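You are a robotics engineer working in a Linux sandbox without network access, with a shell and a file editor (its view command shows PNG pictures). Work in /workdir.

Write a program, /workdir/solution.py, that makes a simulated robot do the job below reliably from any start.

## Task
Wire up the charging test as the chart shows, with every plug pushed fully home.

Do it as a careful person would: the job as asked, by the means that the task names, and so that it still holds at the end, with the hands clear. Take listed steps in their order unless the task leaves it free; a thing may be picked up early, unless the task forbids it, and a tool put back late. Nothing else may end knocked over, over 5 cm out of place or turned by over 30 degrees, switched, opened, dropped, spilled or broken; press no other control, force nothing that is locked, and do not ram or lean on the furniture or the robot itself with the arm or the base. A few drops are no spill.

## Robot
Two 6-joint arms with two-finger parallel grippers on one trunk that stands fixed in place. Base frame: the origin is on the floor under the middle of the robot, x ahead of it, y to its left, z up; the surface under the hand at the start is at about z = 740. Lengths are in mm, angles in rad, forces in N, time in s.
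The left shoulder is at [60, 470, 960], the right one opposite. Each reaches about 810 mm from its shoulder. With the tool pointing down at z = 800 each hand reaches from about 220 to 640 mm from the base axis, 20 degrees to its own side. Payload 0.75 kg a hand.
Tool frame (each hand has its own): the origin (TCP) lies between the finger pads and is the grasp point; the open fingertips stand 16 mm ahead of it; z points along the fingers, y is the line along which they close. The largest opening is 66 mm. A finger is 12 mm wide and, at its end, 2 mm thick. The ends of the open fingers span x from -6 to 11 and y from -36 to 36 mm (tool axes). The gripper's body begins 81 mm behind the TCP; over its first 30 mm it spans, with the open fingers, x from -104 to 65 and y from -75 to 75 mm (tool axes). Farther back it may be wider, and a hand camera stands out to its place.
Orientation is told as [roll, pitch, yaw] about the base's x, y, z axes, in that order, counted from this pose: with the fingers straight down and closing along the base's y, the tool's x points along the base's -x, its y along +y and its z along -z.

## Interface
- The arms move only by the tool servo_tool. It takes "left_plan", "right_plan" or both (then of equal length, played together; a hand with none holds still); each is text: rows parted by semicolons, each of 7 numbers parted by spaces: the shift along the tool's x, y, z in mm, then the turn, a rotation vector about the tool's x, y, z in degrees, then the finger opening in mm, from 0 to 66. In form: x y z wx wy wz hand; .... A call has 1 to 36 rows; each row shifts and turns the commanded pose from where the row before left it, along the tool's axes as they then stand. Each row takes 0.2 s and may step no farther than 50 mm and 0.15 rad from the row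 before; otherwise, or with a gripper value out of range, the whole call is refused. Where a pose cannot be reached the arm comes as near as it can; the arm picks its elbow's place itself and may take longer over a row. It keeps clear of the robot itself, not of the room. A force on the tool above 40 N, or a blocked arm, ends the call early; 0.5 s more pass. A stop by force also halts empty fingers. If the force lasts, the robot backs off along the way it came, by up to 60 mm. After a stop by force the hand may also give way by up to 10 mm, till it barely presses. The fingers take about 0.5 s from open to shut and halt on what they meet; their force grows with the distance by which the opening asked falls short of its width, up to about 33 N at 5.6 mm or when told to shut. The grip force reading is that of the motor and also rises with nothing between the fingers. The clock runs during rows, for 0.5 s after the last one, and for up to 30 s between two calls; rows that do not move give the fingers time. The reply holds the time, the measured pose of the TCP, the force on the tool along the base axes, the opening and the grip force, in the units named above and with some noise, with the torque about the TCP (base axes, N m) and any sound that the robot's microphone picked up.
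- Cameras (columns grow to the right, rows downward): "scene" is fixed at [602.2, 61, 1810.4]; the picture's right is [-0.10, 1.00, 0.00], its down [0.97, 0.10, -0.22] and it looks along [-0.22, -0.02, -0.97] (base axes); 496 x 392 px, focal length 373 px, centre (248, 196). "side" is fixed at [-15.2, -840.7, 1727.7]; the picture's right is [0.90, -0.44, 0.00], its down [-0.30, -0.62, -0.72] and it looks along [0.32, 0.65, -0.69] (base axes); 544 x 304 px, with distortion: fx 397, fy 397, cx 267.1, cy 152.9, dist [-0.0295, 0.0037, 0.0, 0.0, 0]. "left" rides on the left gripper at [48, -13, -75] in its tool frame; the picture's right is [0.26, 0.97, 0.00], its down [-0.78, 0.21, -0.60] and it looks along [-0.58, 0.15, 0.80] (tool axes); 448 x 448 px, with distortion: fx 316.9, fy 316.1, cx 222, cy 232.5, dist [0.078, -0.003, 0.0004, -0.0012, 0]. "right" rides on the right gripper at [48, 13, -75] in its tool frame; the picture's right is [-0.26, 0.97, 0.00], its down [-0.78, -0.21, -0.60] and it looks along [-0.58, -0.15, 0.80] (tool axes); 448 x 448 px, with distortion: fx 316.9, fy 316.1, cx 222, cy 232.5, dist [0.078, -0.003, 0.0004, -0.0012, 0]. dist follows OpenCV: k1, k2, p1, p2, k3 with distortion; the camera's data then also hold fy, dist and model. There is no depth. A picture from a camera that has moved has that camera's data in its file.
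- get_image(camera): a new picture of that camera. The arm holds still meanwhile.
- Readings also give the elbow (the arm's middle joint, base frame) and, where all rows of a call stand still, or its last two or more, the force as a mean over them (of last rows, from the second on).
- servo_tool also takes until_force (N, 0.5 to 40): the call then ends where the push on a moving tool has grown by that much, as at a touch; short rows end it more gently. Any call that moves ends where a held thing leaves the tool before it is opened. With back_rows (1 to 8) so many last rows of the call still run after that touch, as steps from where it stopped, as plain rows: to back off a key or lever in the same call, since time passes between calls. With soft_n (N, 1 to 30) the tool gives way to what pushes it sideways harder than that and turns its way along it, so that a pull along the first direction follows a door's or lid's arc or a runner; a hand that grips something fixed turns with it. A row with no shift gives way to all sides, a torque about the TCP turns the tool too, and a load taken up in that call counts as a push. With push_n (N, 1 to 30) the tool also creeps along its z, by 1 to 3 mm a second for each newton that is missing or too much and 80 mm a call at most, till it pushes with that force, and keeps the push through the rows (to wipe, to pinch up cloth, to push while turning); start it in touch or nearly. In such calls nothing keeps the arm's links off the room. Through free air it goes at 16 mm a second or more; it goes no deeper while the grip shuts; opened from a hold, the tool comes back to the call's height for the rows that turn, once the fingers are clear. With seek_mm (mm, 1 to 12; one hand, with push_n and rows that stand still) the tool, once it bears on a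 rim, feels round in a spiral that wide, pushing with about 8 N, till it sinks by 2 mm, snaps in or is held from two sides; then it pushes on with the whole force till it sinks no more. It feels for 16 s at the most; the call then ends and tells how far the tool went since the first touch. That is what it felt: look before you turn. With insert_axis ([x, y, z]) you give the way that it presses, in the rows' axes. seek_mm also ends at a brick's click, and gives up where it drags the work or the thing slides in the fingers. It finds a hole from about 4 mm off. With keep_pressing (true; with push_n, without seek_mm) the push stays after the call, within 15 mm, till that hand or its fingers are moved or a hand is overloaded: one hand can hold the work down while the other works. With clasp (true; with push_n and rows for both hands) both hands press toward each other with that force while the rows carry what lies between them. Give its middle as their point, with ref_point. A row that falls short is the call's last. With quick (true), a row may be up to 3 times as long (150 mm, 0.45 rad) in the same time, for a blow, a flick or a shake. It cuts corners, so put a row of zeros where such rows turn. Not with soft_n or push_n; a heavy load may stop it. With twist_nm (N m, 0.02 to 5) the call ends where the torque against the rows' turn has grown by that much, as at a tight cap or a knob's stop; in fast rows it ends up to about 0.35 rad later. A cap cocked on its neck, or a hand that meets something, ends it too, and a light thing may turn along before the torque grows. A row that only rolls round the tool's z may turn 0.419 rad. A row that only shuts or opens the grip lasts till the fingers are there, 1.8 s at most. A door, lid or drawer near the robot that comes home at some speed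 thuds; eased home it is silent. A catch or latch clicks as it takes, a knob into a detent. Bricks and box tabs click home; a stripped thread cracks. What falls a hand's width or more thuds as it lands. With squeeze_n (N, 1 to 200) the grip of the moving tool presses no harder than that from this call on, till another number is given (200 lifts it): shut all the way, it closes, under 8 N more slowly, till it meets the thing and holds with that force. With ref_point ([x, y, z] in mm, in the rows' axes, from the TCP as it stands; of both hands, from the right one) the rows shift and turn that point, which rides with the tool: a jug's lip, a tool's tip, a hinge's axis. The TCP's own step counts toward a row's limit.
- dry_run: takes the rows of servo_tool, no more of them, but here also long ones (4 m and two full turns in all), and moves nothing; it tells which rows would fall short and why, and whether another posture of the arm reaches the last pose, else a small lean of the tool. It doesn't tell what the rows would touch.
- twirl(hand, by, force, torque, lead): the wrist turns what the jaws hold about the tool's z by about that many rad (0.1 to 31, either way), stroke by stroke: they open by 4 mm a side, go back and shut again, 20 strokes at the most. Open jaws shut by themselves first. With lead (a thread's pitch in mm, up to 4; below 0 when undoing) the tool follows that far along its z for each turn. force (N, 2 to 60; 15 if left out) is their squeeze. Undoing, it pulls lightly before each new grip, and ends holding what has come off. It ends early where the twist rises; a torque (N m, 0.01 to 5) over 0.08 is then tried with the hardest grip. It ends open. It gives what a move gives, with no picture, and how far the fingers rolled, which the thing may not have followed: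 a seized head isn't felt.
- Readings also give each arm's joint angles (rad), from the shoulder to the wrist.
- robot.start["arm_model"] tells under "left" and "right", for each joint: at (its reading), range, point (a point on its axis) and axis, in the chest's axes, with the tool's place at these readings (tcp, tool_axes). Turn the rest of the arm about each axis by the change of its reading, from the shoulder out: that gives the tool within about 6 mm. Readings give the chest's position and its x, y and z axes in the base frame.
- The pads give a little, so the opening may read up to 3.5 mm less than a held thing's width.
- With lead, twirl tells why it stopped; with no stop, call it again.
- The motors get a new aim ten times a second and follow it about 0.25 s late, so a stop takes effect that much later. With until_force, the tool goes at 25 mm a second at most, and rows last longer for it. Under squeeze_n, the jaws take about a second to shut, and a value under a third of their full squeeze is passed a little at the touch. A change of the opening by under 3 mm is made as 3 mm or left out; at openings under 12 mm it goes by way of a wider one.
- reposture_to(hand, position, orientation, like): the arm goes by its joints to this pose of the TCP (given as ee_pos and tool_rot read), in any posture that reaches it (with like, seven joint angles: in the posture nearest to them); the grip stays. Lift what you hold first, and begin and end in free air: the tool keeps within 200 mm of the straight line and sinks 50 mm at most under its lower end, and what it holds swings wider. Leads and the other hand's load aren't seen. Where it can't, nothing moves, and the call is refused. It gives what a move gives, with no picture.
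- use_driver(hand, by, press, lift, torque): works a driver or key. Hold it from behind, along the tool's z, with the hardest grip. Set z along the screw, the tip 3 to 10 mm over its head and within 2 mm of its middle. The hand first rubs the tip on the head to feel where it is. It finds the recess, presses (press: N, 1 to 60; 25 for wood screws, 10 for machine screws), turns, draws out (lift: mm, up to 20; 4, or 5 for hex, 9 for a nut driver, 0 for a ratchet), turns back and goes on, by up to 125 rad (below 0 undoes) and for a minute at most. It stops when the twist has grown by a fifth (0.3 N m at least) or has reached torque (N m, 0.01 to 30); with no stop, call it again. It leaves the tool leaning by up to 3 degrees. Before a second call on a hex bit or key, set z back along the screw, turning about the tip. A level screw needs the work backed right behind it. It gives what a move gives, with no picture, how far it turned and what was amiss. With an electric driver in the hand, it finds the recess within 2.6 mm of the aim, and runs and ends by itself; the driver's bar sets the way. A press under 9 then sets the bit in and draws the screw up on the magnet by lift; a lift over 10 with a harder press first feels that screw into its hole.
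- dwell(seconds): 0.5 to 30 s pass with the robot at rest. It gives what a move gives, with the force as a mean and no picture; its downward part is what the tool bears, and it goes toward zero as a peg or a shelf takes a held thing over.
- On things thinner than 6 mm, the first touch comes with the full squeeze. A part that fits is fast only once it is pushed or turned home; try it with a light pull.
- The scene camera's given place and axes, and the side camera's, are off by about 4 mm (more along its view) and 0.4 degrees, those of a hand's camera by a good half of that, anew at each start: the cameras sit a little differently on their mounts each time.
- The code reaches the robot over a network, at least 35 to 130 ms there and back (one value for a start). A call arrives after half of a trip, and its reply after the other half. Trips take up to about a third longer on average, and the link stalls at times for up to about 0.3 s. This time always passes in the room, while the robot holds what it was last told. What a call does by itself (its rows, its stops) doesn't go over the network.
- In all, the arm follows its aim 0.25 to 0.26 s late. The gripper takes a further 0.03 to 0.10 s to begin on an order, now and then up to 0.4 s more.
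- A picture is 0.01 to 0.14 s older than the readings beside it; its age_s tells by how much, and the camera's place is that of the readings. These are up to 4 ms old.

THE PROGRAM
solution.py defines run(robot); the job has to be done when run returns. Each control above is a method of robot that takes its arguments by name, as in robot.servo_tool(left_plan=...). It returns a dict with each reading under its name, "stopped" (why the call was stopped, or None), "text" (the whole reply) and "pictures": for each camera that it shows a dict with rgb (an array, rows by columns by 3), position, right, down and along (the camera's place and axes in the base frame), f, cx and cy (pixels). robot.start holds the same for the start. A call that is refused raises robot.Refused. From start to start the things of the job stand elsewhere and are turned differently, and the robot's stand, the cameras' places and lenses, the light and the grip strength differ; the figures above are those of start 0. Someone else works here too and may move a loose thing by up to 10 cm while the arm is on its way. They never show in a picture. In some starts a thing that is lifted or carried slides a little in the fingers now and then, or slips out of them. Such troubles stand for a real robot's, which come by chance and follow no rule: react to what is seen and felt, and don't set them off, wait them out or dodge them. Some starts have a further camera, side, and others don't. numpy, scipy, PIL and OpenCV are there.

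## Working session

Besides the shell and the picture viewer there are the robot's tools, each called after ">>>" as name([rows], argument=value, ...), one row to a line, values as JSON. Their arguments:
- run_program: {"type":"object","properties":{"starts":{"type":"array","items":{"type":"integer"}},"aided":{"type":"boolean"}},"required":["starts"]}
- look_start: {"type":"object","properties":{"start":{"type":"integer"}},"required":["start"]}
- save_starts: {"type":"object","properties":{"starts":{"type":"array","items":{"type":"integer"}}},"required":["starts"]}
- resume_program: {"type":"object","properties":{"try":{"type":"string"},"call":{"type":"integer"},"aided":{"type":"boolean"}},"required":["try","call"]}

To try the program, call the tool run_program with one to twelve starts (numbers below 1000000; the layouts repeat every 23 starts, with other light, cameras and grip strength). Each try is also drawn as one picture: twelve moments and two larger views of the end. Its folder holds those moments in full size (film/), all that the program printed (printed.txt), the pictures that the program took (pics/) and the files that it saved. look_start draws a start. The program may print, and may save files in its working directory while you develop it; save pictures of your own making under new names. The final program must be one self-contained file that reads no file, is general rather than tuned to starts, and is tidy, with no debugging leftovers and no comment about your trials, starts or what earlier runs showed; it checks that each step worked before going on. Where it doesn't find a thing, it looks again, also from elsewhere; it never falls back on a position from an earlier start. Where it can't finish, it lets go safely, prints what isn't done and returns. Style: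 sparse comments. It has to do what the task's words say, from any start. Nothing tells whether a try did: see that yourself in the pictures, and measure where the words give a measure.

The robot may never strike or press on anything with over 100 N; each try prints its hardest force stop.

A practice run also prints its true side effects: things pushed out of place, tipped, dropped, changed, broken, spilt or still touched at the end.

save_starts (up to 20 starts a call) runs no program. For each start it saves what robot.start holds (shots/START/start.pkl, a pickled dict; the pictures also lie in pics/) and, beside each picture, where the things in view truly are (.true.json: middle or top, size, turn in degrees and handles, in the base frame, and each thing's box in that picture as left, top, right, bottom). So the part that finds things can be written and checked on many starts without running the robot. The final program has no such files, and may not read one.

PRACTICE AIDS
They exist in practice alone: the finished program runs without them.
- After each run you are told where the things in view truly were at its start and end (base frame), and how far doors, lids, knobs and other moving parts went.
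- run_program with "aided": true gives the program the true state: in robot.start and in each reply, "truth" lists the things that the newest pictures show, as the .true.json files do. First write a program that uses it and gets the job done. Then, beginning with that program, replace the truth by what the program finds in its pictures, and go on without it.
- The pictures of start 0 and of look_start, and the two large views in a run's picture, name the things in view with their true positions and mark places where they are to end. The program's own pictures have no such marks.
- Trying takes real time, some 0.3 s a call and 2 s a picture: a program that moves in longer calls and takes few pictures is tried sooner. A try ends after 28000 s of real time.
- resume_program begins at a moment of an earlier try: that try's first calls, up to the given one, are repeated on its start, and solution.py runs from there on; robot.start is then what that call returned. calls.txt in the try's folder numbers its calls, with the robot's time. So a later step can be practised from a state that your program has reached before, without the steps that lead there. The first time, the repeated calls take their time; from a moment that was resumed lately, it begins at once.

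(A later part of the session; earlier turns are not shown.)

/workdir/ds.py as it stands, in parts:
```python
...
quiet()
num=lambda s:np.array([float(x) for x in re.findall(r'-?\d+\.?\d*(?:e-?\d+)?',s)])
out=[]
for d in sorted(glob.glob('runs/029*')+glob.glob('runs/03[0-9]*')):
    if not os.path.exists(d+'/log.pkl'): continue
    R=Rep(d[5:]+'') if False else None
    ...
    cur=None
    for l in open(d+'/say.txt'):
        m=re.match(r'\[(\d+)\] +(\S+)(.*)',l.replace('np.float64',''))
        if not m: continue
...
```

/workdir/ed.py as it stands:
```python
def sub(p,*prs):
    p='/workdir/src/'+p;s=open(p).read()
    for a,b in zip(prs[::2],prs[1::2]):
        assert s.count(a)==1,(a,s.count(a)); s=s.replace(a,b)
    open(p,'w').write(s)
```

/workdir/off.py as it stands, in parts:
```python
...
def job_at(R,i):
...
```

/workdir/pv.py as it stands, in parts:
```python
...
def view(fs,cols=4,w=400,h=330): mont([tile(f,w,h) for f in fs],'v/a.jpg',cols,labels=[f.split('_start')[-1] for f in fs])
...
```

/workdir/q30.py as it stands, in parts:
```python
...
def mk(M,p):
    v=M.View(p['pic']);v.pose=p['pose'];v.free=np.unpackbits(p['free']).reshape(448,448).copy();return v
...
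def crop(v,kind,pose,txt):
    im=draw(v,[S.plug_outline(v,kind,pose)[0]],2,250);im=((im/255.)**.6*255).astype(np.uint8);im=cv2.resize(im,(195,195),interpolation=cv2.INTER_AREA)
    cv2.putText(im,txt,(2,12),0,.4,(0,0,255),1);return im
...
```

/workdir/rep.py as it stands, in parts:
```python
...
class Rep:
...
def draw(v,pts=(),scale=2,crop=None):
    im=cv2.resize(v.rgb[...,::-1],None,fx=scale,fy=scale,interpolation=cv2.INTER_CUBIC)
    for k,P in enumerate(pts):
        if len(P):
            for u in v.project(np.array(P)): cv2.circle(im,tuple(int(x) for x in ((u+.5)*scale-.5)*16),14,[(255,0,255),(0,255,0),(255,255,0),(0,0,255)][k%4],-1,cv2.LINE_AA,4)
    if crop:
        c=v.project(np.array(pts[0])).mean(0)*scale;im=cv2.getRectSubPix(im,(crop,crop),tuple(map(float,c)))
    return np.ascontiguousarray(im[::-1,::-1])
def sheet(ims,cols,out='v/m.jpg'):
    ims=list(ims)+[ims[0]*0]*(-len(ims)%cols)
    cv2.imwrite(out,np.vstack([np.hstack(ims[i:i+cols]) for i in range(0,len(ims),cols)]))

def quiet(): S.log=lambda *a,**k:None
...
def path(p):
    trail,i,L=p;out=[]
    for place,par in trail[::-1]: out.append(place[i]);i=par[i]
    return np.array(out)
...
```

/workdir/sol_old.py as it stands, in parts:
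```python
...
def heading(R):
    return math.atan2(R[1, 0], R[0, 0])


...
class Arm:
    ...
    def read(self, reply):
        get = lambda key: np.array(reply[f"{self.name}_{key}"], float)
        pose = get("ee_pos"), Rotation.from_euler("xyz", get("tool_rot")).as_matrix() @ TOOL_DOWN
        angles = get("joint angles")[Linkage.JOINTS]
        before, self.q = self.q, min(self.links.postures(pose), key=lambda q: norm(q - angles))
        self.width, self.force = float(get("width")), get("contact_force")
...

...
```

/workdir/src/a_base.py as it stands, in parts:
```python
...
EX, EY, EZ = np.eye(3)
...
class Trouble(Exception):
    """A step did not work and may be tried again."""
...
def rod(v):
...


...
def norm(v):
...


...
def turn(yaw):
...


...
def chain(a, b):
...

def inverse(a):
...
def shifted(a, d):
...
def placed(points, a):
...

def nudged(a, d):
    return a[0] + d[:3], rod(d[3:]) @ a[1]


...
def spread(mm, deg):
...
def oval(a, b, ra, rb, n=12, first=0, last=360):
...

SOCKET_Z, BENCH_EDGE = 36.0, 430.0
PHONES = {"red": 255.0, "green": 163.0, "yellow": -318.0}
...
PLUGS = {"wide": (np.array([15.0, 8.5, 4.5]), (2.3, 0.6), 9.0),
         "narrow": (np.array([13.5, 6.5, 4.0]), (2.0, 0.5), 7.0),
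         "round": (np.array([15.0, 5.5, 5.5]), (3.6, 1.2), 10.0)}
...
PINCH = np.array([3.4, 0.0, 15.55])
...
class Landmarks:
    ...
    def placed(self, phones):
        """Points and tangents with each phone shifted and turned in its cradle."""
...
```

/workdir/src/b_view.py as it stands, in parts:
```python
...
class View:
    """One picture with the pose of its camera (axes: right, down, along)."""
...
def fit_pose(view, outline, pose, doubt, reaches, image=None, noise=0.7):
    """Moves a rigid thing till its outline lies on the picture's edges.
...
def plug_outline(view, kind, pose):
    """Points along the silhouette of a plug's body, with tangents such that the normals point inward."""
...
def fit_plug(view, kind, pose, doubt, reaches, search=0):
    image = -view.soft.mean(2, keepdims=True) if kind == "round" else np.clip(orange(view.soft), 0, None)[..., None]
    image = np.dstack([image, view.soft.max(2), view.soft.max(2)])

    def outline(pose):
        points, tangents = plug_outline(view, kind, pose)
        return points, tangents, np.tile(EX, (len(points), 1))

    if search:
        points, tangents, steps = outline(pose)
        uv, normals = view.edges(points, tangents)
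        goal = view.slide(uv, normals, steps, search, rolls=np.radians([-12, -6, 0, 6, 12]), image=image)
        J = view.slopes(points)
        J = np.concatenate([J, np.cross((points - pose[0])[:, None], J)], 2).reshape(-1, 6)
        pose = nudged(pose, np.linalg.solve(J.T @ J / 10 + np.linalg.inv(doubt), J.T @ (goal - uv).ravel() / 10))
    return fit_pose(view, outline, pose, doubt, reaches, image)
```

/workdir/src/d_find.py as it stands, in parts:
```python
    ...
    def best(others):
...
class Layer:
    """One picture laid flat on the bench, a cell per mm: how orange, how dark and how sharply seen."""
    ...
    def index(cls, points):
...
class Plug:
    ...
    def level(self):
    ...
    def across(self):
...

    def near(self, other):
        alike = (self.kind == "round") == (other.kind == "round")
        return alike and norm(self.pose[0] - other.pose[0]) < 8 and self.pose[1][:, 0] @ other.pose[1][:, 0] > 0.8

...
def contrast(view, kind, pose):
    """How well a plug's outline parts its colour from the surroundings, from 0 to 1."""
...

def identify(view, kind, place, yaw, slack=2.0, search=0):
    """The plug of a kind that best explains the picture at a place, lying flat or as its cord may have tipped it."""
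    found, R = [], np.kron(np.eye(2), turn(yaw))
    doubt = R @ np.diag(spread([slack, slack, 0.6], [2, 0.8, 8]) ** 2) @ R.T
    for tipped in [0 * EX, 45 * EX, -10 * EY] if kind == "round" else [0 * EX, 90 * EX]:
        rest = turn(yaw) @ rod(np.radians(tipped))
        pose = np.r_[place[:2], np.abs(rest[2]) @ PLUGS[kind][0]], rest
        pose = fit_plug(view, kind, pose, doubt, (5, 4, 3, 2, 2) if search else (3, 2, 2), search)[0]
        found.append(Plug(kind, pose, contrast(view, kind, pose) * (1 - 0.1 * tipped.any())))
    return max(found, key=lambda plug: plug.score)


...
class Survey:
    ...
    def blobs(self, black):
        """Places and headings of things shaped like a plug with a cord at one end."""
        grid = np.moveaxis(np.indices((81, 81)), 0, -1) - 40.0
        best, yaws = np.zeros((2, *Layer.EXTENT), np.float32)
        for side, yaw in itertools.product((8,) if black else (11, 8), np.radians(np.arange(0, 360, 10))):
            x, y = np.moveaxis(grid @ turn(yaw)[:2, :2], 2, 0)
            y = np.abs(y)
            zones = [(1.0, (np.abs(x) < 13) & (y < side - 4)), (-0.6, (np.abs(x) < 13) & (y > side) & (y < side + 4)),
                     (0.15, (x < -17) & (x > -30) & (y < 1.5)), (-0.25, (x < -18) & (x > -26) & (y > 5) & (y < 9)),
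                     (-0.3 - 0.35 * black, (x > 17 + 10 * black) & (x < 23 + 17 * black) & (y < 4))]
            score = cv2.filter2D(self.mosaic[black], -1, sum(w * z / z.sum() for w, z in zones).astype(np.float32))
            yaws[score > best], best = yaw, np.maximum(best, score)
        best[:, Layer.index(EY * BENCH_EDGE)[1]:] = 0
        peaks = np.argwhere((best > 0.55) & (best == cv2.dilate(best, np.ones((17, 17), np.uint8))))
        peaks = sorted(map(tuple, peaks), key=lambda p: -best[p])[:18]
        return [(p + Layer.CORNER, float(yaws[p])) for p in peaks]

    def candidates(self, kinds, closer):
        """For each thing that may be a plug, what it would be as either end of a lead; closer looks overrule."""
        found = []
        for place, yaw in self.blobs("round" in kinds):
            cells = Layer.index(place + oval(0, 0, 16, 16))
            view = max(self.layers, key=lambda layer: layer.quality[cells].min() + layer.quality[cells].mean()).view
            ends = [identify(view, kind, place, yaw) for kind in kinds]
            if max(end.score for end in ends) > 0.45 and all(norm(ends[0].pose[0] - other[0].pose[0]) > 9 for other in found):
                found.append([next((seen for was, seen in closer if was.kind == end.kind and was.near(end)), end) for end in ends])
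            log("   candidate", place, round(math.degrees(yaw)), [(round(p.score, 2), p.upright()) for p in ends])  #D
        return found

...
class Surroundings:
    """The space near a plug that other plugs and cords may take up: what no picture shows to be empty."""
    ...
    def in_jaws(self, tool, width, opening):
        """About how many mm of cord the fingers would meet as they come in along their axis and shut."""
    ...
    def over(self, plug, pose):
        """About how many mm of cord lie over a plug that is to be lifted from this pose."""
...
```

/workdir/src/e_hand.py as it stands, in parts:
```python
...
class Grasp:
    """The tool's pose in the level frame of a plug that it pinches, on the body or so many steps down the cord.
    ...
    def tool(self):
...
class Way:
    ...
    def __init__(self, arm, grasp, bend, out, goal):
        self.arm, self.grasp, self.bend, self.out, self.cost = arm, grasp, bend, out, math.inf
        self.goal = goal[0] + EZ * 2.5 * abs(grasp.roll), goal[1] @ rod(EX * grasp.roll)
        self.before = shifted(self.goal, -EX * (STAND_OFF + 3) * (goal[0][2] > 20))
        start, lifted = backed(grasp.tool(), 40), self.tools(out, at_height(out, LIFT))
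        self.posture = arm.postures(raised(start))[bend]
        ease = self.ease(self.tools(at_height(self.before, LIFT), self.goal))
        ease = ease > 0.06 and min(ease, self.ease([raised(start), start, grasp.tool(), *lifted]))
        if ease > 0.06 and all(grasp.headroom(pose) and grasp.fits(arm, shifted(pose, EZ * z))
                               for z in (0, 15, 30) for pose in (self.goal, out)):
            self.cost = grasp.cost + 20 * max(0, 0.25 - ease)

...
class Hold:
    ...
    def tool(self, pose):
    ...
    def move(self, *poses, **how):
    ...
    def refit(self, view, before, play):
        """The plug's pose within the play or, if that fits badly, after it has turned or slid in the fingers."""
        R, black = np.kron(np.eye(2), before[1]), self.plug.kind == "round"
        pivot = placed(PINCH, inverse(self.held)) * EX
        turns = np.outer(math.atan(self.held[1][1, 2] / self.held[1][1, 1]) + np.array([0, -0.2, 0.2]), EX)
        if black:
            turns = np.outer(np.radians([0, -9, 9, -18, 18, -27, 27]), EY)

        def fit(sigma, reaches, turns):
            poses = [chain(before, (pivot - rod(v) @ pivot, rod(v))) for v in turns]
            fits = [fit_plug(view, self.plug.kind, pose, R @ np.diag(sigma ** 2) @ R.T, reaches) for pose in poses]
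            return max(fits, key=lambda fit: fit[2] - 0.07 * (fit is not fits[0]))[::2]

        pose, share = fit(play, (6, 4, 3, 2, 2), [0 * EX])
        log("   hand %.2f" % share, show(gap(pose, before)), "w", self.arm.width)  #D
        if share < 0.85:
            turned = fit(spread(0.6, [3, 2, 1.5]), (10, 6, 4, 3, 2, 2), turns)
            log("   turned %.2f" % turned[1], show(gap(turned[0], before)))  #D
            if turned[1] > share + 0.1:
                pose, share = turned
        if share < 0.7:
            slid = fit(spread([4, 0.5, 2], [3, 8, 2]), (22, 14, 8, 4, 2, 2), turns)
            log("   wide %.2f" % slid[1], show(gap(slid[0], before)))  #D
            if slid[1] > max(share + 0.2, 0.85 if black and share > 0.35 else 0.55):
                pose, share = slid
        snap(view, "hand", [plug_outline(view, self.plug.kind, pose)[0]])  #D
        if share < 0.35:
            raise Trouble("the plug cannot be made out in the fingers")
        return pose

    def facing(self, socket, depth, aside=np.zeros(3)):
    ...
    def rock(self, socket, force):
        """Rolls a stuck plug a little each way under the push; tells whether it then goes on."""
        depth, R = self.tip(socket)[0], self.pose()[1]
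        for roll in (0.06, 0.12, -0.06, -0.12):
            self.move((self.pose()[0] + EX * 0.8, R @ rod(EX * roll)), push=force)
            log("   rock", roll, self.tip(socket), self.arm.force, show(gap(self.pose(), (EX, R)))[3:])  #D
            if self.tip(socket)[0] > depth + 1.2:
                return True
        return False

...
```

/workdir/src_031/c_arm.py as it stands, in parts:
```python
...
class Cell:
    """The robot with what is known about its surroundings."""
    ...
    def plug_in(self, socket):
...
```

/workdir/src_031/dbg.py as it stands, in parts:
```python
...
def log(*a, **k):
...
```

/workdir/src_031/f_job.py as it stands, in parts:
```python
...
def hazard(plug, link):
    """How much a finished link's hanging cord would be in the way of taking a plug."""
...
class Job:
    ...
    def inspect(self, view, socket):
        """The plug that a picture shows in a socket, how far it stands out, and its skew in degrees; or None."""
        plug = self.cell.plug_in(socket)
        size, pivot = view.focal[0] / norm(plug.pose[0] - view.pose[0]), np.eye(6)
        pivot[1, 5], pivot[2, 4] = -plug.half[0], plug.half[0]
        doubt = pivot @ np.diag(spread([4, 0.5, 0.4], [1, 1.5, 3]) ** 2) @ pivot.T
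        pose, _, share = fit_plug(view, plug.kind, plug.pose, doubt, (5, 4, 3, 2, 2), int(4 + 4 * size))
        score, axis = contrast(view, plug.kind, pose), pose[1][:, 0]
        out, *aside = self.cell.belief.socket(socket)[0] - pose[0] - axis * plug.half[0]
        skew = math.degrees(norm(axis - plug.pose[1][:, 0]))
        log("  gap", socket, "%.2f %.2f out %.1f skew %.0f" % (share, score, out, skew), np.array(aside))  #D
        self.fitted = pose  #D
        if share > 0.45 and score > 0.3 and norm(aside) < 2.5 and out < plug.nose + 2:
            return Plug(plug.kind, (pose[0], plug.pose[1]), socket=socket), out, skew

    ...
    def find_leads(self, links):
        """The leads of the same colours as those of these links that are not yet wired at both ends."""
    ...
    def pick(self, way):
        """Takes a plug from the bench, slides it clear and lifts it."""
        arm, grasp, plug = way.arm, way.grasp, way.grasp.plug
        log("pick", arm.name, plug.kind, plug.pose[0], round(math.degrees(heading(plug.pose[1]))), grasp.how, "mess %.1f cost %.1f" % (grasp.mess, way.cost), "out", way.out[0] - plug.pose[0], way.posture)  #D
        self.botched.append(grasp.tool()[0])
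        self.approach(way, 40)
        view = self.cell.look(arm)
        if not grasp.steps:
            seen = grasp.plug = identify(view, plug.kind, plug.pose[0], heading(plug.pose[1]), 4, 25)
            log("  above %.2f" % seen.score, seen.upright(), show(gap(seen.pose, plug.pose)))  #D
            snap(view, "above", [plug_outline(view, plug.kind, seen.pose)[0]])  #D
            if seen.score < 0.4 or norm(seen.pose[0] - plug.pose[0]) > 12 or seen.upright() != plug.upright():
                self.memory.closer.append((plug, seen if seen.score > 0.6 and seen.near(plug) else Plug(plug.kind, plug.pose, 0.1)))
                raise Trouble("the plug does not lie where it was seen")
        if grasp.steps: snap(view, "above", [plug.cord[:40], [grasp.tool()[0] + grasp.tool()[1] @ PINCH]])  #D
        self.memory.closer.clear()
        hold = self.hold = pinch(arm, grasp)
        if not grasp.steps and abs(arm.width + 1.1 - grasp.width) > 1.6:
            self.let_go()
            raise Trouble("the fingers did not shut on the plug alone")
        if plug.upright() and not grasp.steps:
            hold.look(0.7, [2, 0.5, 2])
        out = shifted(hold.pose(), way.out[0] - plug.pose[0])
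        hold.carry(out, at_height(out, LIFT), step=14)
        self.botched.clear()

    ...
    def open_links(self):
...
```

View /workdir/v/a.jpg

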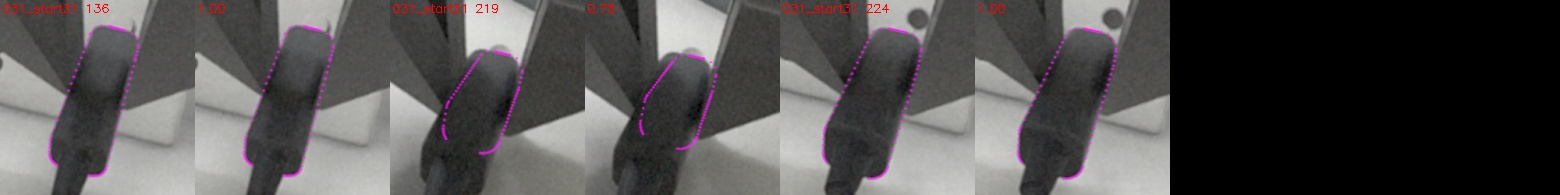

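```bash
cd /workdir && python3 q30.py round | grep -v "^029\|^030_start[134]" | cut -c1-170; cp v/a.jpg v/b.jpg; cat > q32.py <<'E'
from q30 import *
D=pickle.load(open('ds_round.pkl','rb'));ims=[]
for o in D:
    if o['how'][4]: continue
    p=o['pics'][0];v=mk(S,p);yaw=o['yaw'];R=np.kron(np.eye(2),S.turn(yaw));doubt=R@np.diag(S.spread([4,4,.6],[2,.8,8])**2)@R.T;res=[]
    for t in [0*S.EX,45*S.EX,-10*S.EY,-18*S.EY,10*S.EY]:
        rest=S.turn(yaw)@S.rod(np.radians(t));pose=np.r_[o['pos'][:2],np.abs(rest[2])@S.PLUGS['round'][0]],rest
        pose,_,sh=S.fit_plug(v,'round',pose,doubt,(5,4,3,2,2),25);res.append((S.contrast(v,'round',pose),sh,S.norm(pose[0][:2]-o['pos'][:2]),pose))
    k=np.argmax([r[0]+r[1] for r in res])
    if k or res[0][0]<.8:
        print(o['run'],p['i'],' | '.join('%.2f %.2f %.0f'%r[:3] for r in res));ims+=[crop(v,'round',res[0][3],'%s %d'%(o['run'],p['i'])),crop(v,'round',res[k][3],str(k))]
sheet(ims[:32],8,'v/a.jpg')
E
python3 q32.py
```

```text
030_start21 383  | ab 0.41>0.45 x1.5 z-0.4 p0 | at 0.51>0.37 x0.6 z-0.4 p0
030_start21 450  | ab 0.94>0.93 x2.1 z-0.5 p2 | at 0.83>0.89 x2.2 z-0.2 p2 | ha 0.94>0.91 x2.5 z-0.7 p1 | ha 1.00>1.00 x2.8 z-0.3 p2
030_start21 491  | ab 0.86>0.86 x-1.3 z0.6 p-1 | at 0.96>0.86 x-2.3 z0.9 p-1 | ha 1.00>1.00 x-2.7 z1.1 p-0 | ha 0.95>0.97 x-2.5 z1.2 p-0
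031_start13 59  | ab 0.97>0.97 x-1.6 z0.3 p-1 | at 0.92>0.95 x-1.0 z0.2 p-1 | ha 1.00>1.00 x-2.0 z0.3 p-1 | ha 1.00>1.00 x-1.9 z0.3 p-1
031_start13 94  | ab 0.88>0.90 x-1.1 z0.4 p-1 | at 0.91>0.89 x-1.6 z0.5 p-1 | ha 0.94>0.97 x-2.4 z0.8 p-1 | ha 0.82>0.93 x-2.5 z0.5 p-3
031_start20 76  | ab 0.85>0.84 x-1.0 z0.3 p-1 | at 0.85>0.85 x-1.3 z0.4 p-1 | ha 1.00>1.00 x-1.7 z0.5 p-1 | ha 1.00>1.00 x-1.6 z0.5 p-0
031_start23 40  | ab 0.95>0.94 x-2.0 z0.2 p-1 | at 0.79>0.88 x-1.6 z0.5 p-0 | ha 1.00>1.00 x-2.0 z0.5 p-1 | ha 1.00>1.00 x-1.9 z0.5 p-1
031_start23 77  | ab 0.84>0.84 x-1.2 z0.4 p-1 | at 0.85>0.86 x-1.2 z0.3 p-1 | ha 1.00>1.00 x-1.7 z0.4 p-1 | ha 0.94>0.97 x-1.7 z0.4 p-1 | ha 1.00>0.95 x-1.7 z0.3 p-1
031_start26 40  | ab 0.95>0.93 x-1.7 z0.3 p-1 | at 1.00>1.00 x-0.7 z0.1 p-1 | ha 1.00>1.00 x-0.9 z0.2 p-0 | ha 1.00>1.00 x-0.8 z0.2 p-0
031_start26 79  | ab 0.83>0.81 x-1.8 z0.5 p-1 | at 0.89>0.82 x-2.4 z0.7 p-1 | ha 1.00>1.00 x-2.7 z0.8 p-0 | ha 1.00>0.95 x-2.6 z0.8 p-0 | ha 0.94>0.97 x-2.6 z0.6 p-1
031_start31 122  | ab 0.94>0.93 x-1.6 z0.3 p-1 | at 1.00>1.00 x-0.7 z0.1 p-1 | ha 1.00>0.97 x-0.6 z0.1 p-0 | ha 0.89>1.00 x-1.9 z-3.8 p-26
031_start31 211  | ab 0.89>0.73 x2.7 z0.1 p1 | at 0.79>0.68 x3.2 z0.3 p1 | ha 0.83>0.70 x3.1 z-0.8 p0 | ha 0.82>1.00 x-11.4 z-0.0 p-17 | ha 0.82>1.00 x-11.5 z-0.0 p-18
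031_start31 392  | ab 0.92>0.91 x-3.3 z0.6 p-3 | at 0.83>0.86 x-3.6 z0.6 p-2 | ha 0.94>0.95 x-4.2 z1.0 p-1 | ha 1.00>1.00 x-4.1 z1.0 p-1
031_start34 77  | ab 0.87>0.85 x-1.1 z0.3 p-1 | at 0.85>0.87 x-2.4 z0.7 p-0 | ha 1.00>1.00 x-2.4 z0.7 p-0 | ha 0.93>0.89 x-2.4 z0.6 p-0
031_start34 599  | ab 0.63>0.58 x4.0 z2.7 p-10 | at 0.55>0.48 x7.4 z2.5 p-9 | ha 0.43>0.88 x4.9 z5.9 p-5
031_start34 637  | ab 0.73>0.79 x-2.8 z2.3 p-1 | at 0.46>1.00 x-3.2 z1.7 p-1
031_start34 667  | ab 0.76>0.84 x-3.0 z2.4 p-1 | at 0.44>1.00 x-3.4 z1.8 p-2
031_start34 697  | ab 0.93>0.85 x-5.1 z0.7 p-1 | at 0.81>1.00 x-6.0 z0.5 p-0
031_start34 730  | ab 0.73>0.80 x-2.7 z2.4 p-1 | at 0.46>1.00 x-3.0 z1.7 p-1
031_start34 760  | ab 0.87>0.85 x-2.3 z0.5 p-1 | at 0.83>0.87 x-2.4 z0.7 p-0 | ha 1.00>0.97 x-2.5 z0.6 p-0 | ha 1.00>1.00 x-2.9 z-0.1 p-4
031_start42 37  | ab 0.95>0.95 x-1.1 z0.3 p-1 | at 0.98>0.99 x-0.7 z0.1 p-1 | ha 1.00>1.00 x-1.8 z0.3 p-1 | ha 1.00>1.00 x-1.6 z0.3 p-1
031_start42 71  | ab 0.85>0.85 x-1.2 z0.4 p-1 | at 0.98>0.82 x-1.9 z0.5 p-1 | ha 1.00>1.00 x-2.4 z0.7 p-1 | ha 0.94>0.90 x-2.3 z0.6 p-1
031_start59 38  | ab 0.94>0.96 x-1.3 z0.2 p-1 | at 0.85>0.86 x-1.6 z0.4 p-1 | ha 1.00>0.93 x-2.5 z0.6 p-1 | ha 1.00>1.00 x-2.3 z0.6 p-1
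031_start59 69  | ab 0.85>0.87 x-1.0 z0.4 p-1 | at 0.78>0.81 x-1.7 z0.5 p-1 | ha 1.00>0.87 x-2.2 z0.6 p-1 | ha 0.71>0.87 x-2.0 z0.7 p-1
above 62 [[0.74 0.86 0.93]
 [0.78 0.85 0.92]]
at 58 [[0.5  0.85 0.93]
 [0.79 0.86 0.96]]
hand 109 [[0.82 0.95 1.  ]
 [0.89 0.97 1.  ]]
029_start1 197 0.96 1.00 3 | 0.76 0.54 3 | 0.96 1.00 1 | 0.67 0.58 9 | 0.83 0.78 2
029_start13 38 0.78 0.75 11 | 0.86 0.64 11 | 0.66 0.59 6 | 0.60 0.49 3 | 0.91 0.94 9
030_start21 383 0.45 0.47 7 | 0.41 0.34 15 | 0.45 0.50 11 | 0.44 0.53 15 | 0.42 0.42 9
031_start31 211 0.72 0.81 5 | 0.81 0.57 11 | 0.78 0.81 3 | 0.85 1.00 3 | 0.77 0.79 8
031_start34 599 0.52 0.38 2 | 0.56 0.55 5 | 0.64 0.57 1 | 0.72 0.63 3 | 0.54 0.54 4
031_start34 637 0.77 0.58 2 | 0.88 1.00 1 | 0.76 0.54 1 | 0.66 0.56 2 | 0.67 0.53 1
031_start34 667 0.81 0.60 2 | 0.93 1.00 0 | 0.77 0.61 1 | 0.66 0.54 2 | 0.71 0.56 1
031_start34 697 0.84 0.75 6 | 0.94 1.00 2 | 0.78 0.67 2 | 0.71 0.51 7 | 0.82 0.68 6
031_start34 730 0.78 0.59 1 | 0.89 1.00 0 | 0.77 0.68 1 | 0.65 0.64 1 | 0.69 0.58 1
```

View /workdir/v/a.jpg

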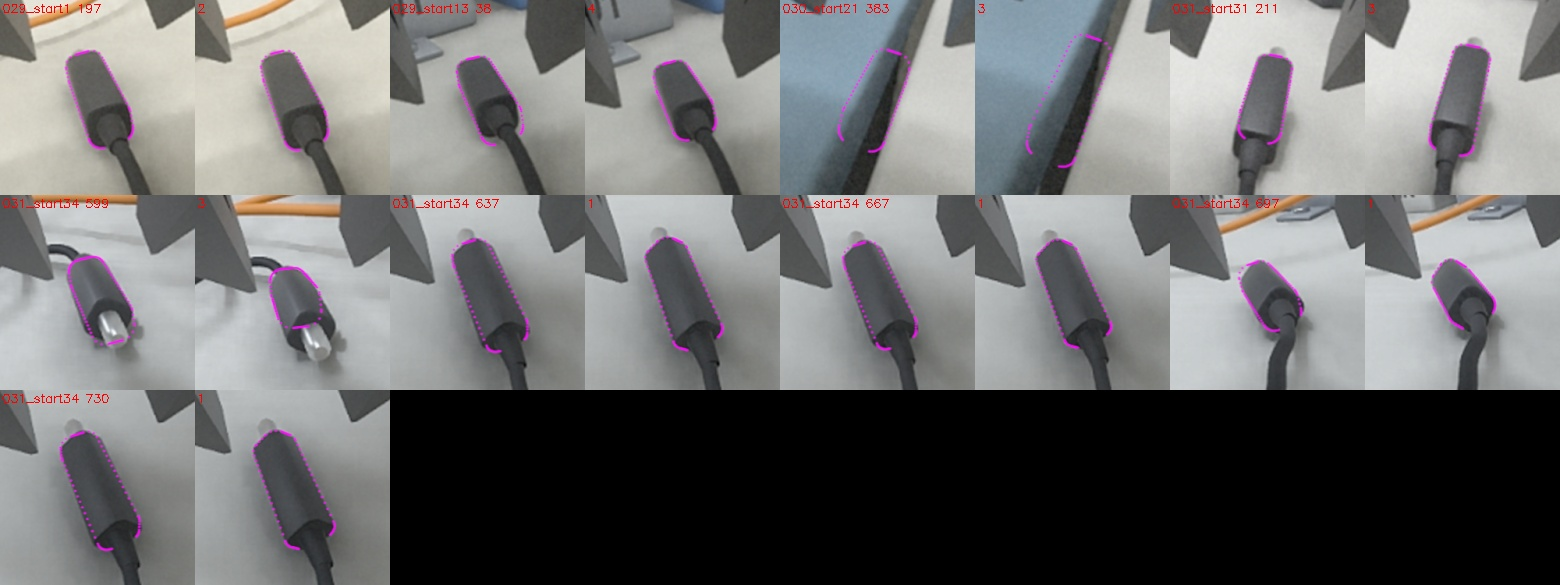

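```bash
cd /workdir && python3 - <<'E'
from ed import sub
sub('b_view.py','''    return fit_pose(view, outline, pose, doubt, reaches, image)
''','''    return fit_pose(view, outline, pose, doubt, reaches, image)


def best_fit(view, kind, poses, *how):
    """The pose and share of the best of the fits that begin at these poses; the first is the likeliest."""
    fits = [fit_plug(view, kind, pose, *how) for pose in poses]
    return max(fits, key=lambda fit: fit[2] - 0.07 * (fit is not fits[0]))[::2]
''')
sub('a_base.py','''def nudged(a, d):''','''def rolled(a, angle):
    return a[0], a[1] @ rod(EX * angle)


def nudged(a, d):''')
sub('d_find.py','''    for tipped in [0 * EX, 45 * EX, -10 * EY] if kind == "round" else [0 * EX, 90 * EX]:''','''    for tipped in [0 * EX, 45 * EX, -17 * EY] if kind == "round" else [0 * EX, 90 * EX]:''',
'''        pose = fit_plug(view, kind, pose, doubt, (5, 4, 3, 2, 2) if search else (3, 2, 2), search)[0]
        found.append(Plug(kind, pose, contrast(view, kind, pose) * (1 - 0.1 * tipped.any())))
    return max(found, key=lambda plug: plug.score)
''','''        pose, _, share = fit_plug(view, kind, pose, doubt, (5, 4, 3, 2, 2) if search else (3, 2, 2), search)
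        score = contrast(view, kind, pose) * (1 - 0.1 * tipped.any())
        found.append((score + share * (kind == "round"), Plug(kind, pose, score)))
    return max(found, key=lambda option: option[0])[1]
''','''    def near(self, other):''','''    def widest(self):
        """What the fingers may find between them; the black plug can stand on an edge."""
        return 2 * np.abs(self.level()[1][:, 1] @ self.pose[1]) @ self.half if self.kind == "round" else self.across()

    def near(self, other):''')
sub('e_hand.py','''            poses = [chain(before, (pivot - rod(v) @ pivot, rod(v))) for v in turns]
            fits = [fit_plug(view, self.plug.kind, pose, R @ np.diag(sigma ** 2) @ R.T, reaches) for pose in poses]
            return max(fits, key=lambda fit: fit[2] - 0.07 * (fit is not fits[0]))[::2]
''','''            poses = [rolled(chain(before, (pivot - rod(v) @ pivot, rod(v))), edgewise) for v in turns]
            return best_fit(view, self.plug.kind, poses, R @ np.diag(sigma ** 2) @ R.T, reaches)
''','''        pivot = placed(PINCH, inverse(self.held)) * EX
''','''        pivot, edgewise = placed(PINCH, inverse(self.held)) * EX, math.pi / 4 * (black and self.arm.width > 12.5)
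''','''            raise Trouble("the plug cannot be made out in the fingers")
        return pose
''','''            raise Trouble("the plug cannot be made out in the fingers")
        return rolled(pose, -edgewise)
''','''        self.goal = goal[0] + EZ * 2.5 * abs(grasp.roll), goal[1] @ rod(EX * grasp.roll)
''','''        self.goal = rolled(shifted(goal, EZ * 2.5 * abs(grasp.roll)), grasp.roll)
''','''            self.move((self.pose()[0] + EX * 0.8, R @ rod(EX * roll)), push=force)''','''            self.move(rolled((self.pose()[0] + EX * 0.8, R), roll), push=force)''')
sub('f_job.py','''        pose, _, share = fit_plug(view, plug.kind, plug.pose, doubt, (5, 4, 3, 2, 2), int(4 + 4 * size))
''','''        poses = [plug.pose, rolled(plug.pose, math.pi / 4)][:1 + (plug.kind == "round")]
        pose, share = best_fit(view, plug.kind, poses, doubt, (5, 4, 3, 2, 2), int(4 + 4 * size))
''','''        if not grasp.steps and abs(arm.width + 1.1 - grasp.width) > 1.6:''','''        if not grasp.steps and not grasp.width - 2.7 < arm.width < grasp.plug.widest() + 0.5:''')
E
./mk.sh a_ b_ c_ d_ e_ f_
cat > q33.py <<'E'
# black candidates and seated checks, old against new
from off import *
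import sol_old as O,sys
quiet();O.log=S.log
for run in sys.argv[1:]:
    run,*calls=run.split(':');R=Rep(run);d=glob.glob('runs/'+run)[0];say=open(d+'/say.txt').read()
    calls=list(map(int,calls)) or sorted({int(m) for m in re.findall(r'\[(\d+)\]    candidate',say)})[:5:2]
    for i in calls:
        job=job_at(R,i);sv=job.survey;row=[]
        for place,yaw in sv.blobs(True):
            cells=S.Layer.index(place+S.oval(0,0,16,16));view=max(sv.layers,key=lambda l:l.quality[cells].min()+l.quality[cells].mean()).view
            ov=O.View.__new__(O.View);ov.__dict__=view.__dict__
            a,b=O.identify(ov,'round',place,yaw),S.identify(view,'round',place,yaw)
            if max(a.score,b.score)>.3: row.append('%.2f>%.2f%s(%d,%d)'%(a.score,b.score,' rp'[int(abs(b.pose[1][2,1])>.4)+2*int(abs(b.pose[1][2,0])>.15)],*place))
        print(run,i,' '.join(row),flush=True)
E
python3 q33.py 031_start34:37:74:294:597:634:664:693:727:756:793 031_start31:120:171:208:389 030_start21 029_start4 030_start14 031_start59
```

```text
031_start34 37 0.97>0.95 (-69,-132) 0.99>0.97 (-97,-234) 0.58>0.50 (-263,-286)
031_start34 74 0.76>0.76 (-136,-142)
031_start34 294 0.97>0.95 (-110,31) 0.30>0.50 (-149,110) 0.57>0.53 (-268,47) 0.37>0.29r(-269,80) 0.43>0.38 (-132,70)
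031_start34 597 0.98>0.96 (-89,60) 0.34>0.26 (-103,182) 0.43>0.37 (-90,113) 0.31>0.33 (-94,143) 0.33>0.28 (27,-76)
031_start34 634 0.69>0.71r(-131,-196) 0.33>0.35p(-187,-309) 0.31>0.27 (27,-76)
031_start34 664 0.67>0.73r(-131,-192) 0.30>0.31p(-187,-309)
031_start34 693 0.73>0.75r(-130,-195) 0.35>0.29p(-187,-309)
031_start34 727 0.71>0.72r(-129,-194) 0.32>0.35p(-187,-309)
031_start34 756 0.68>0.72r(-128,-196) 0.59>0.55p(-190,-313)
031_start34 793 0.36>0.41r(-157,-187)
031_start31 120 0.64>0.51 (-115,-124) 0.67>0.68 (-112,-226) 0.49>0.46r(-274,216) 0.55>0.55 (-270,-65) 0.46>0.30 (-270,-1)
031_start31 171 0.84>0.95 (-124,-212) 0.31>0.27p(-151,-47) 0.38>0.28r(-137,-39) 0.31>0.51r(-271,209) 0.50>0.36p(-28,-43) 0.00>0.31p(13,208)
031_start31 208 0.82>0.79 (-80,24) 0.50>0.43r(-270,-66) 0.40>0.33 (-269,1)
031_start31 389 0.90>0.88 (-83,24) 0.47>0.42 (-270,-66) 0.39>0.19p(-267,255) 0.49>0.42 (-328,-357) 0.47>0.00r(-270,0)
030_start21 37 0.51>0.60p(-144,-114) 0.95>0.96 (-151,-218) 0.22>0.33 (16,211) 0.21>0.31r(17,210) 0.24>0.33 (17,211) 0.21>0.31r(18,210) 0.24>0.32 (18,211)
030_start21 113 0.76>0.74 (-140,-123) 0.45>0.35r(-101,-238) 0.31>0.37p(17,209) 0.41>0.38 (17,210) 0.41>0.33p(17,211) 0.31>0.37p(18,209) 0.41>0.38 (18,210) 0.41>0.31r(18,211) 0.33>0.37p(19,209) 0.41>0.38 (19,210) 0.41>0.33p(19,211) 0.34>0.37p(20,209) 0.41>0.38 (20,210) 0.41>0.34p(20,211)
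030_start21 204 0.75>0.69p(-140,-123) 0.38>0.35r(-103,-239) 0.00>0.36p(16,209) 0.26>0.31p(16,210) 0.26>0.31p(16,211) 0.15>0.35p(17,209) 0.26>0.31p(17,210) 0.28>0.31p(17,211) 0.32>0.36p(18,209) 0.34>0.31p(18,210) 0.33>0.31p(18,211) 0.31>0.33r(19,209) 0.34>0.31p(19,210) 0.33>0.31p(19,211)
029_start4 39 0.97>0.94 (-77,-220) 0.95>0.94 (-114,-123) 0.67>0.59 (-267,-380) 0.87>0.73 (-356,-157) 0.18>0.32p(19,209) 0.00>0.32p(19,210)
029_start4 128 0.69>0.61 (-267,-379) 0.87>0.67p(-357,-157)
029_start4 222 0.67>0.60 (-266,-379) 0.83>0.69 (-357,-159)
030_start14 35 0.86>0.83 (-110,-173) 0.81>0.77 (-147,-101) 0.48>0.29r(16,211)
030_start14 115 0.87>0.84 (-112,-174) 0.80>0.77 (-147,-101) 0.00>0.39p(16,211)
030_start14 193 0.87>0.83 (-110,-173) 0.85>0.79 (-147,-103) 0.53>0.39p(16,211)
031_start59 35 0.91>0.88 (-71,-126) 0.90>0.87 (-94,-227) 0.32>0.32 (26,108)
031_start59 111 
031_start59 187 
```

```bash
cd /workdir && cat > q34.py <<'E'
from off import *
import sys
quiet();ims=[]
for spec in sys.argv[1:]:
    run,*cs=spec.split(':');R=Rep(run)
    for c in cs:
        i,x,y=map(int,c.split(','));job=job_at(R,i);sv=job.survey
        place,yaw=min(sv.blobs(True),key=lambda b:S.norm(b[0]-[x,y]))
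        cells=S.Layer.index(place+S.oval(0,0,16,16))
        for l in sorted(sv.layers,key=lambda l:-l.quality[cells].min()-l.quality[cells].mean())[:2]:
            b=S.identify(l.view,'round',place,yaw)
            im=draw(l.view,[S.plug_outline(l.view,'round',b.pose)[0][::3]],4,250);im=((im/255.)**.7*255).astype(np.uint8)
            cv2.putText(im,'%s %d %.2f q%.2f'%(run[-7:],i,b.score,l.quality[cells].mean()),(2,12),0,.45,(0,0,255),1);ims.append(im)
sheet(ims,6,'v/a.jpg')
E
python3 q34.py 031_start34:634,-187,-309:664,-187,-309:793,-157,-187:597,-103,182:294,-149,110 031_start31:120,-115,-124:120,-270,-65:171,-28,-43 030_start21:37,-144,-114:113,-101,-238 029_start4:39,-267,-380:39,-356,-157
```

```text
(no output)
```

View /workdir/v/a.jpg

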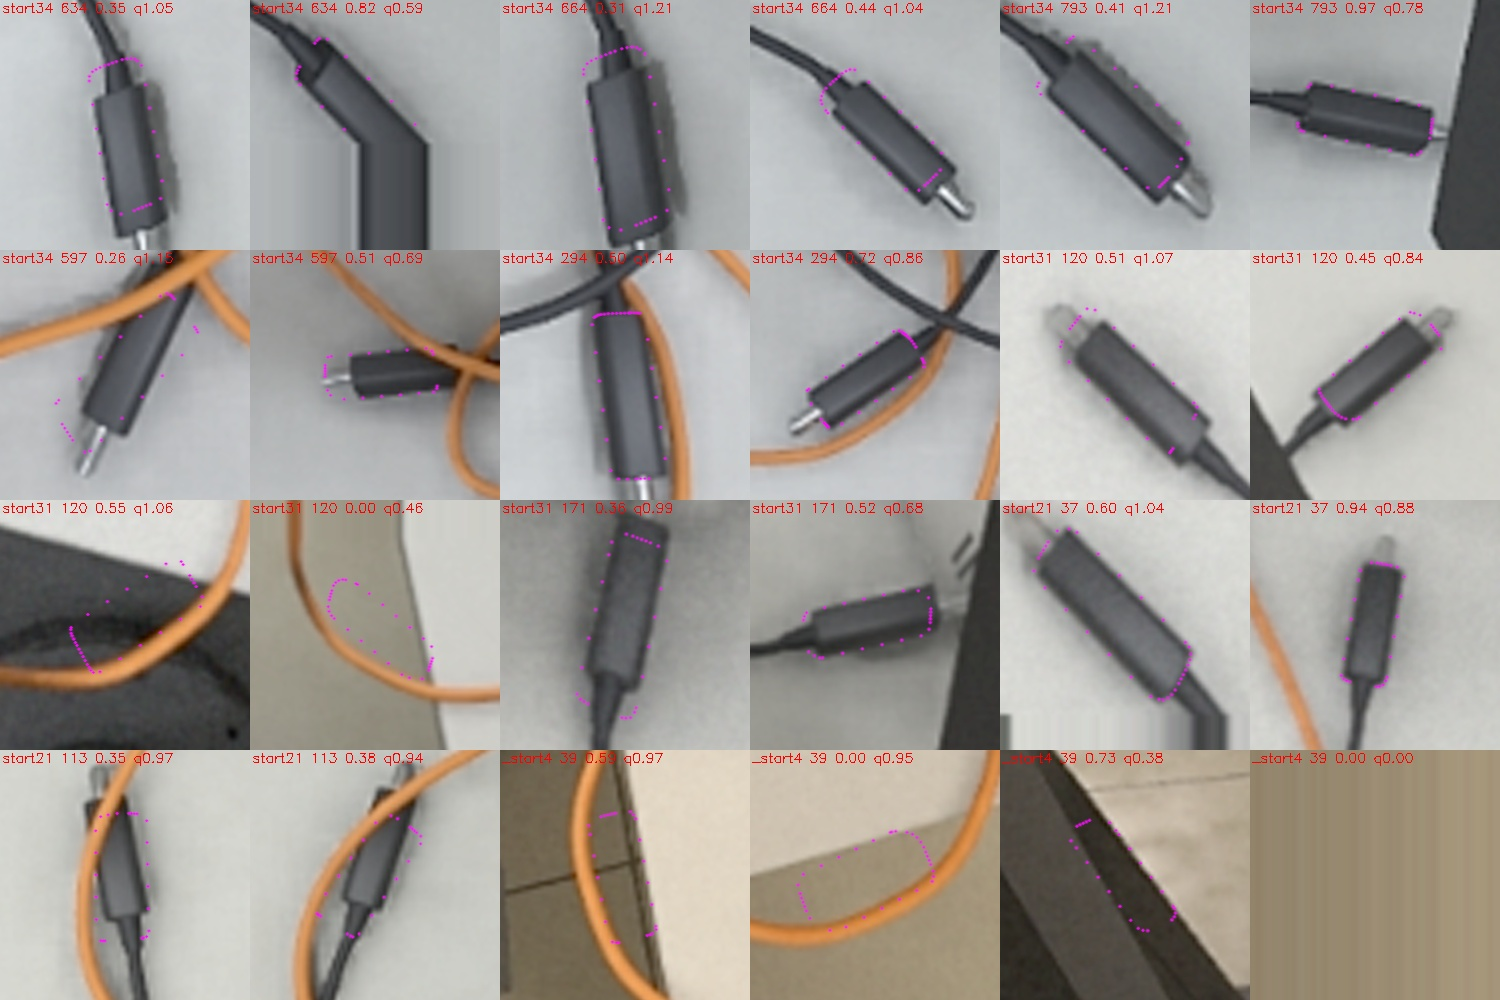

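```bash
cd /workdir && python3 - <<'E'
from ed import sub
sub('d_find.py','''def identify(view, kind, place, yaw, slack=2.0, search=0):''','''def identify(view, kind, place, yaw, slack, search):''',
'''            view = max(self.layers, key=lambda layer: layer.quality[cells].min() + layer.quality[cells].mean()).view
            ends = [identify(view, kind, place, yaw) for kind in kinds]
''','''            best, *others = sorted(self.layers, key=lambda layer: -layer.quality[cells].min() - layer.quality[cells].mean())
            ends = [identify(best.view, kind, place, yaw, 2 + 2 * black, 6 * black) for kind in kinds[black:]]
            if black and ends[0].score > 0.45 and others and others[0].quality[cells].min() > 0.35:
                again = identify(others[0].view, "round", ends[0].pose[0], heading(ends[0].pose[1]), 3, 4)
                ends[0].score = min(ends[0].score, again.score + 0.3)
            ends *= 1 + black
''','''        found = []
        for place, yaw in self.blobs("round" in kinds):''','''        found, black = [], "round" in kinds
        for place, yaw in self.blobs(black):''',
'''        peaks = np.argwhere((best > 0.55) & (best == cv2.dilate(best, np.ones((17, 17), np.uint8))))
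''','''        best[Layer.index(0 * EX)[0]:] = 0
        peaks = np.argwhere((best > 0.55) & (best == cv2.dilate(best, np.ones((17, 17), np.uint8))))
''')
E
./mk.sh a_ b_ c_ d_ e_ f_
cat > q33.py <<'E'
from off import *
import sol_old as O,sys
quiet();O.log=S.log
for run in sys.argv[1:]:
    run,*calls=run.split(':');R=Rep(run);d=glob.glob('runs/'+run)[0];say=open(d+'/say.txt').read()
    calls=list(map(int,calls)) or sorted({int(m) for m in re.findall(r'\[(\d+)\]    candidate',say)})[:5:2]
    for i in calls:
        job=job_at(R,i);sv=job.survey;t=time.time()
        row=['%.2f%s(%d,%d)'%(b.score,' rp'[min(2,int(abs(b.pose[1][2,1])>.4)+2*int(abs(b.pose[1][2,0])>.15))],*b.pose[0][:2]) for b,_ in sv.candidates(('round','round'),[])]
        print(run,i,' '.join(row),'  %.1fs'%(time.time()-t),flush=True)
E
python3 q33.py 031_start34:37:74:294:597:634:664:693:727:756:793 031_start31:120:171:208:389 030_start21 029_start4 030_start14 031_start59
```

```text
031_start34 37 0.95 (-72,-131) 0.97 (-98,-232)   3.3s
031_start34 74 0.76 (-137,-140)   2.2s
031_start34 294 0.95 (-111,31) 0.50 (-147,107) 0.58 (-269,44)   2.9s
031_start34 597 0.96 (-89,59) 0.65r(-100,176)   2.4s
031_start34 634 0.72r(-130,-193) 0.63 (-190,-311)   2.1s
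031_start34 664 0.72r(-131,-193) 0.55p(-189,-311)   2.2s
031_start34 693 0.75r(-129,-194) 0.62 (-190,-311)   2.4s
031_start34 727 0.72r(-130,-193) 0.60 (-190,-311)   1.8s
031_start34 756 0.72r(-128,-195) 0.55p(-189,-311)   2.2s
031_start34 793 0.76 (-160,-189)   2.8s
031_start31 120 0.77 (-118,-123) 0.68 (-115,-226)   3.3s
031_start31 171 0.95 (-125,-209) 0.51r(-270,209) 0.71p(-23,-44)   2.7s
031_start31 208 0.79 (-83,22)   1.9s
031_start31 389 0.88 (-85,23) 0.49 (-267,-63) 0.46 (-327,-369)   2.3s
030_start21 37 0.67 (-147,-114) 0.96 (-153,-217)   1.9s
030_start21 113 0.74 (-140,-121) 0.70 (-97,-234) 0.62p(3,-341)   2.4s
030_start21 204 0.69p(-141,-120) 0.70 (-97,-234)   2.4s
029_start4 39 0.94 (-79,-220) 0.94 (-115,-122) 0.69 (-355,-162) 0.49r(-347,-183)   3.0s
029_start4 128 0.68 (-357,-158)   2.6s
029_start4 222 0.69 (-357,-160) 0.51 (-345,-185)   2.3s
030_start14 35 0.83 (-112,-172) 0.75 (-149,-102)   2.2s
030_start14 115 0.84 (-112,-172) 0.76 (-149,-102)   2.3s
030_start14 193 0.83 (-112,-172) 0.79 (-149,-102)   2.3s
031_start59 35 0.88 (-73,-125) 0.87 (-96,-227)   2.3s
031_start59 111    1.5s
031_start59 187    1.6s
```

```bash
cd /workdir && python3 - <<'E'
from ed import sub
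sub('d_find.py','''        best[Layer.index(0 * EX)[0]:] = 0
''','''        best[:Layer.index(EX * BENCH_FRONT)[0] * black] = best[Layer.index(0 * EX)[0]:] = 0
''')
sub('a_base.py','SOCKET_Z, BENCH_EDGE = 36.0, 430.0','SOCKET_Z, BENCH_EDGE, BENCH_FRONT = 36.0, 430.0, -260.0')
E
./mk.sh a_ b_ c_ d_ e_ f_
cat > q35.py <<'E'
# for recorded picks near finished links: cord between the jaws
from off import *
import sys
quiet();num=lambda s:np.array([float(x) for x in re.findall(r'-?\d+\.?\d*(?:e-?\d+)?',s)])
out=[]
for d in sorted(glob.glob('runs/029*')+glob.glob('runs/03[01]*'))[int(sys.argv[1])::2]:
    if not os.path.exists(d+'/log.pkl'): continue
    L=pickle.load(open(d+'/log.pkl','rb'));R=Rep.__new__(Rep);R.L=L;R.start=L[0];R.cell=S.Cell(R);R.B=R.cell.belief
    for l in open(d+'/say.txt'):
        m=re.match(r'\[(\d+)\] pick (\w+) (\w+) \[(.*?)\] (\S+) \((.*?)\) mess (\S+) cost (\S+) out \[(.*?)\]',l.replace('np.float64',''))
        if not m: continue
        i,kind,pos,yaw,how=int(m[1]),m[3],num(m[4]),np.radians(float(m[5])),num(m[6])
        p=S.Plug(kind,(pos,S.turn(yaw)));seated=L[i]['seated']
        hz=max([S.hazard(p,k) for k in S.CHART if set(k)<=seated],default=0)
        if (hz<.25 and float(m[7])<.3) or how[4]: continue
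        job=job_at(R,i);leads=job.find_leads(job.open_links())
        plug=min((e for ld in leads for e in ld[:2]),key=lambda e:S.norm(e.pose[0]-pos))
        if S.norm(plug.pose[0]-pos)>8: continue
        sur=S.Surroundings(job.survey,plug,[R.cell.plug_in(s) for s in seated]);g=S.Grasp(plug,*how[:4])
        x,y,z=S.placed(sur.points,S.inverse(g.tool())).T;depth,y=S.PINCH[2]-z,np.abs(y)
        swept=(depth>-2)&(depth<55)&(np.abs(x-S.PINCH[0]+.085*depth)<6+.29*depth)
        new=sur.weights@(swept&(y<=g.width/2-2)&(depth>=8))
        print(d[5:],i,kind,'hz %.2f old %.1f between %.1f over %.1f'%(hz,sur.in_jaws(g.tool(),g.width,g.opening),new,sur.over(plug,plug.level())),'out',num(m[9]).round(),flush=True)
        out.append((d[5:],i,plug,how,sur.points.astype(np.float32),sur.weights.astype(np.float32)))
pickle.dump(out,open('ds_sur%s.pkl'%sys.argv[1],'wb'))
E
(timeout 560 python3 q35.py 0 > q35a.txt 2>&1 &  timeout 560 python3 q35.py 1 > q35b.txt 2>&1; wait); cat q35a.txt q35b.txt | sort
```

```text
029_start1 150 narrow hz 0.00 old 1.4 between 0.1 over 0.7 out [0. 0. 0.]
029_start10 405 wide hz 0.01 old 0.3 between 0.0 over 0.0 out [0. 0. 0.]
029_start13 100 narrow hz 0.00 old 0.3 between 0.0 over 0.5 out [0. 0. 0.]
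029_start2 239 wide hz 0.00 old 0.3 between 0.0 over 1.8 out [0. 0. 0.]
029_start4 176 narrow hz 0.36 old 1.8 between 0.0 over 0.0 out [0. 0. 0.]
029_start4 406 wide hz 0.00 old 0.4 between 0.2 over 0.0 out [0. 0. 0.]
029_start4 82 round hz 0.00 old 0.8 between 0.0 over 0.0 out [0. 0. 0.]
029_start5 470 wide hz 0.10 old 0.4 between 0.0 over 0.2 out [0. 0. 0.]
029_start6 114 round hz 0.27 old 0.0 between 0.0 over 0.0 out [0. 0. 0.]
029_start6 314 wide hz 0.00 old 1.6 between 9.1 over 11.9 out [-26.  -9.   2.]
030_start12 404 narrow hz 0.31 old 0.0 between 0.0 over 5.4 out [-17.  22.   2.]
030_start14 148 narrow hz 0.00 old 0.7 between 0.2 over 0.0 out [0. 0. 0.]
030_start14 308 narrow hz 0.00 old 1.7 between 0.0 over 0.2 out [0. 0. 0.]
030_start14 349 narrow hz 0.72 old 0.0 between 0.0 over 0.0 out [0. 0. 0.]
030_start15 400 wide hz 0.00 old 0.4 between 0.0 over 0.2 out [0. 0. 0.]
030_start21 410 round hz 0.28 old 0.0 between 0.0 over 1.5 out [0. 0. 0.]
030_start40 193 narrow hz 0.80 old 0.0 between 0.0 over 0.0 out [0. 0. 0.]
030_start40 228 wide hz 0.00 old 1.8 between 0.0 over 4.0 out [-24. -14.   2.]
031_start13 520 narrow hz 0.68 old 0.0 between 0.0 over 0.9 out [0. 0. 0.]
031_start13 553 narrow hz 0.67 old 0.0 between 0.0 over 0.6 out [0. 0. 0.]
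031_start13 621 narrow hz 0.21 old 0.5 between 0.0 over 1.4 out [0. 0. 0.]
031_start31 644 narrow hz 0.35 old 3.1 between 0.0 over 1.5 out [0. 0. 0.]
031_start34 214 narrow hz 0.86 old 0.2 between 1.4 over 5.0 out [-27.  -6.   2.]
031_start34 506 narrow hz 0.17 old 1.6 between 0.0 over 0.1 out [0. 0. 0.]
031_start34 597 round hz 0.99 old 2.8 between 0.0 over 13.7 out [-39.  31.   2.]
031_start34 634 round hz 0.05 old 0.2 between 0.0 over 0.0 out [0. 0. 0.]
031_start34 664 round hz 0.05 old 2.2 between 0.0 over 0.2 out [0. 0. 0.]
031_start34 756 round hz 0.04 old 0.2 between 0.0 over 0.5 out [0. 0. 0.]
031_start59 263 narrow hz 0.36 old 0.1 between 0.0 over 1.9 out [-27.   8.   2.]
031_start59 299 narrow hz 0.39 old 2.3 between 3.6 over 3.7 out [0. 0. 0.]
031_start59 486 narrow hz 0.28 old 0.0 between 0.0 over 1.1 out [0. 0. 0.]
```

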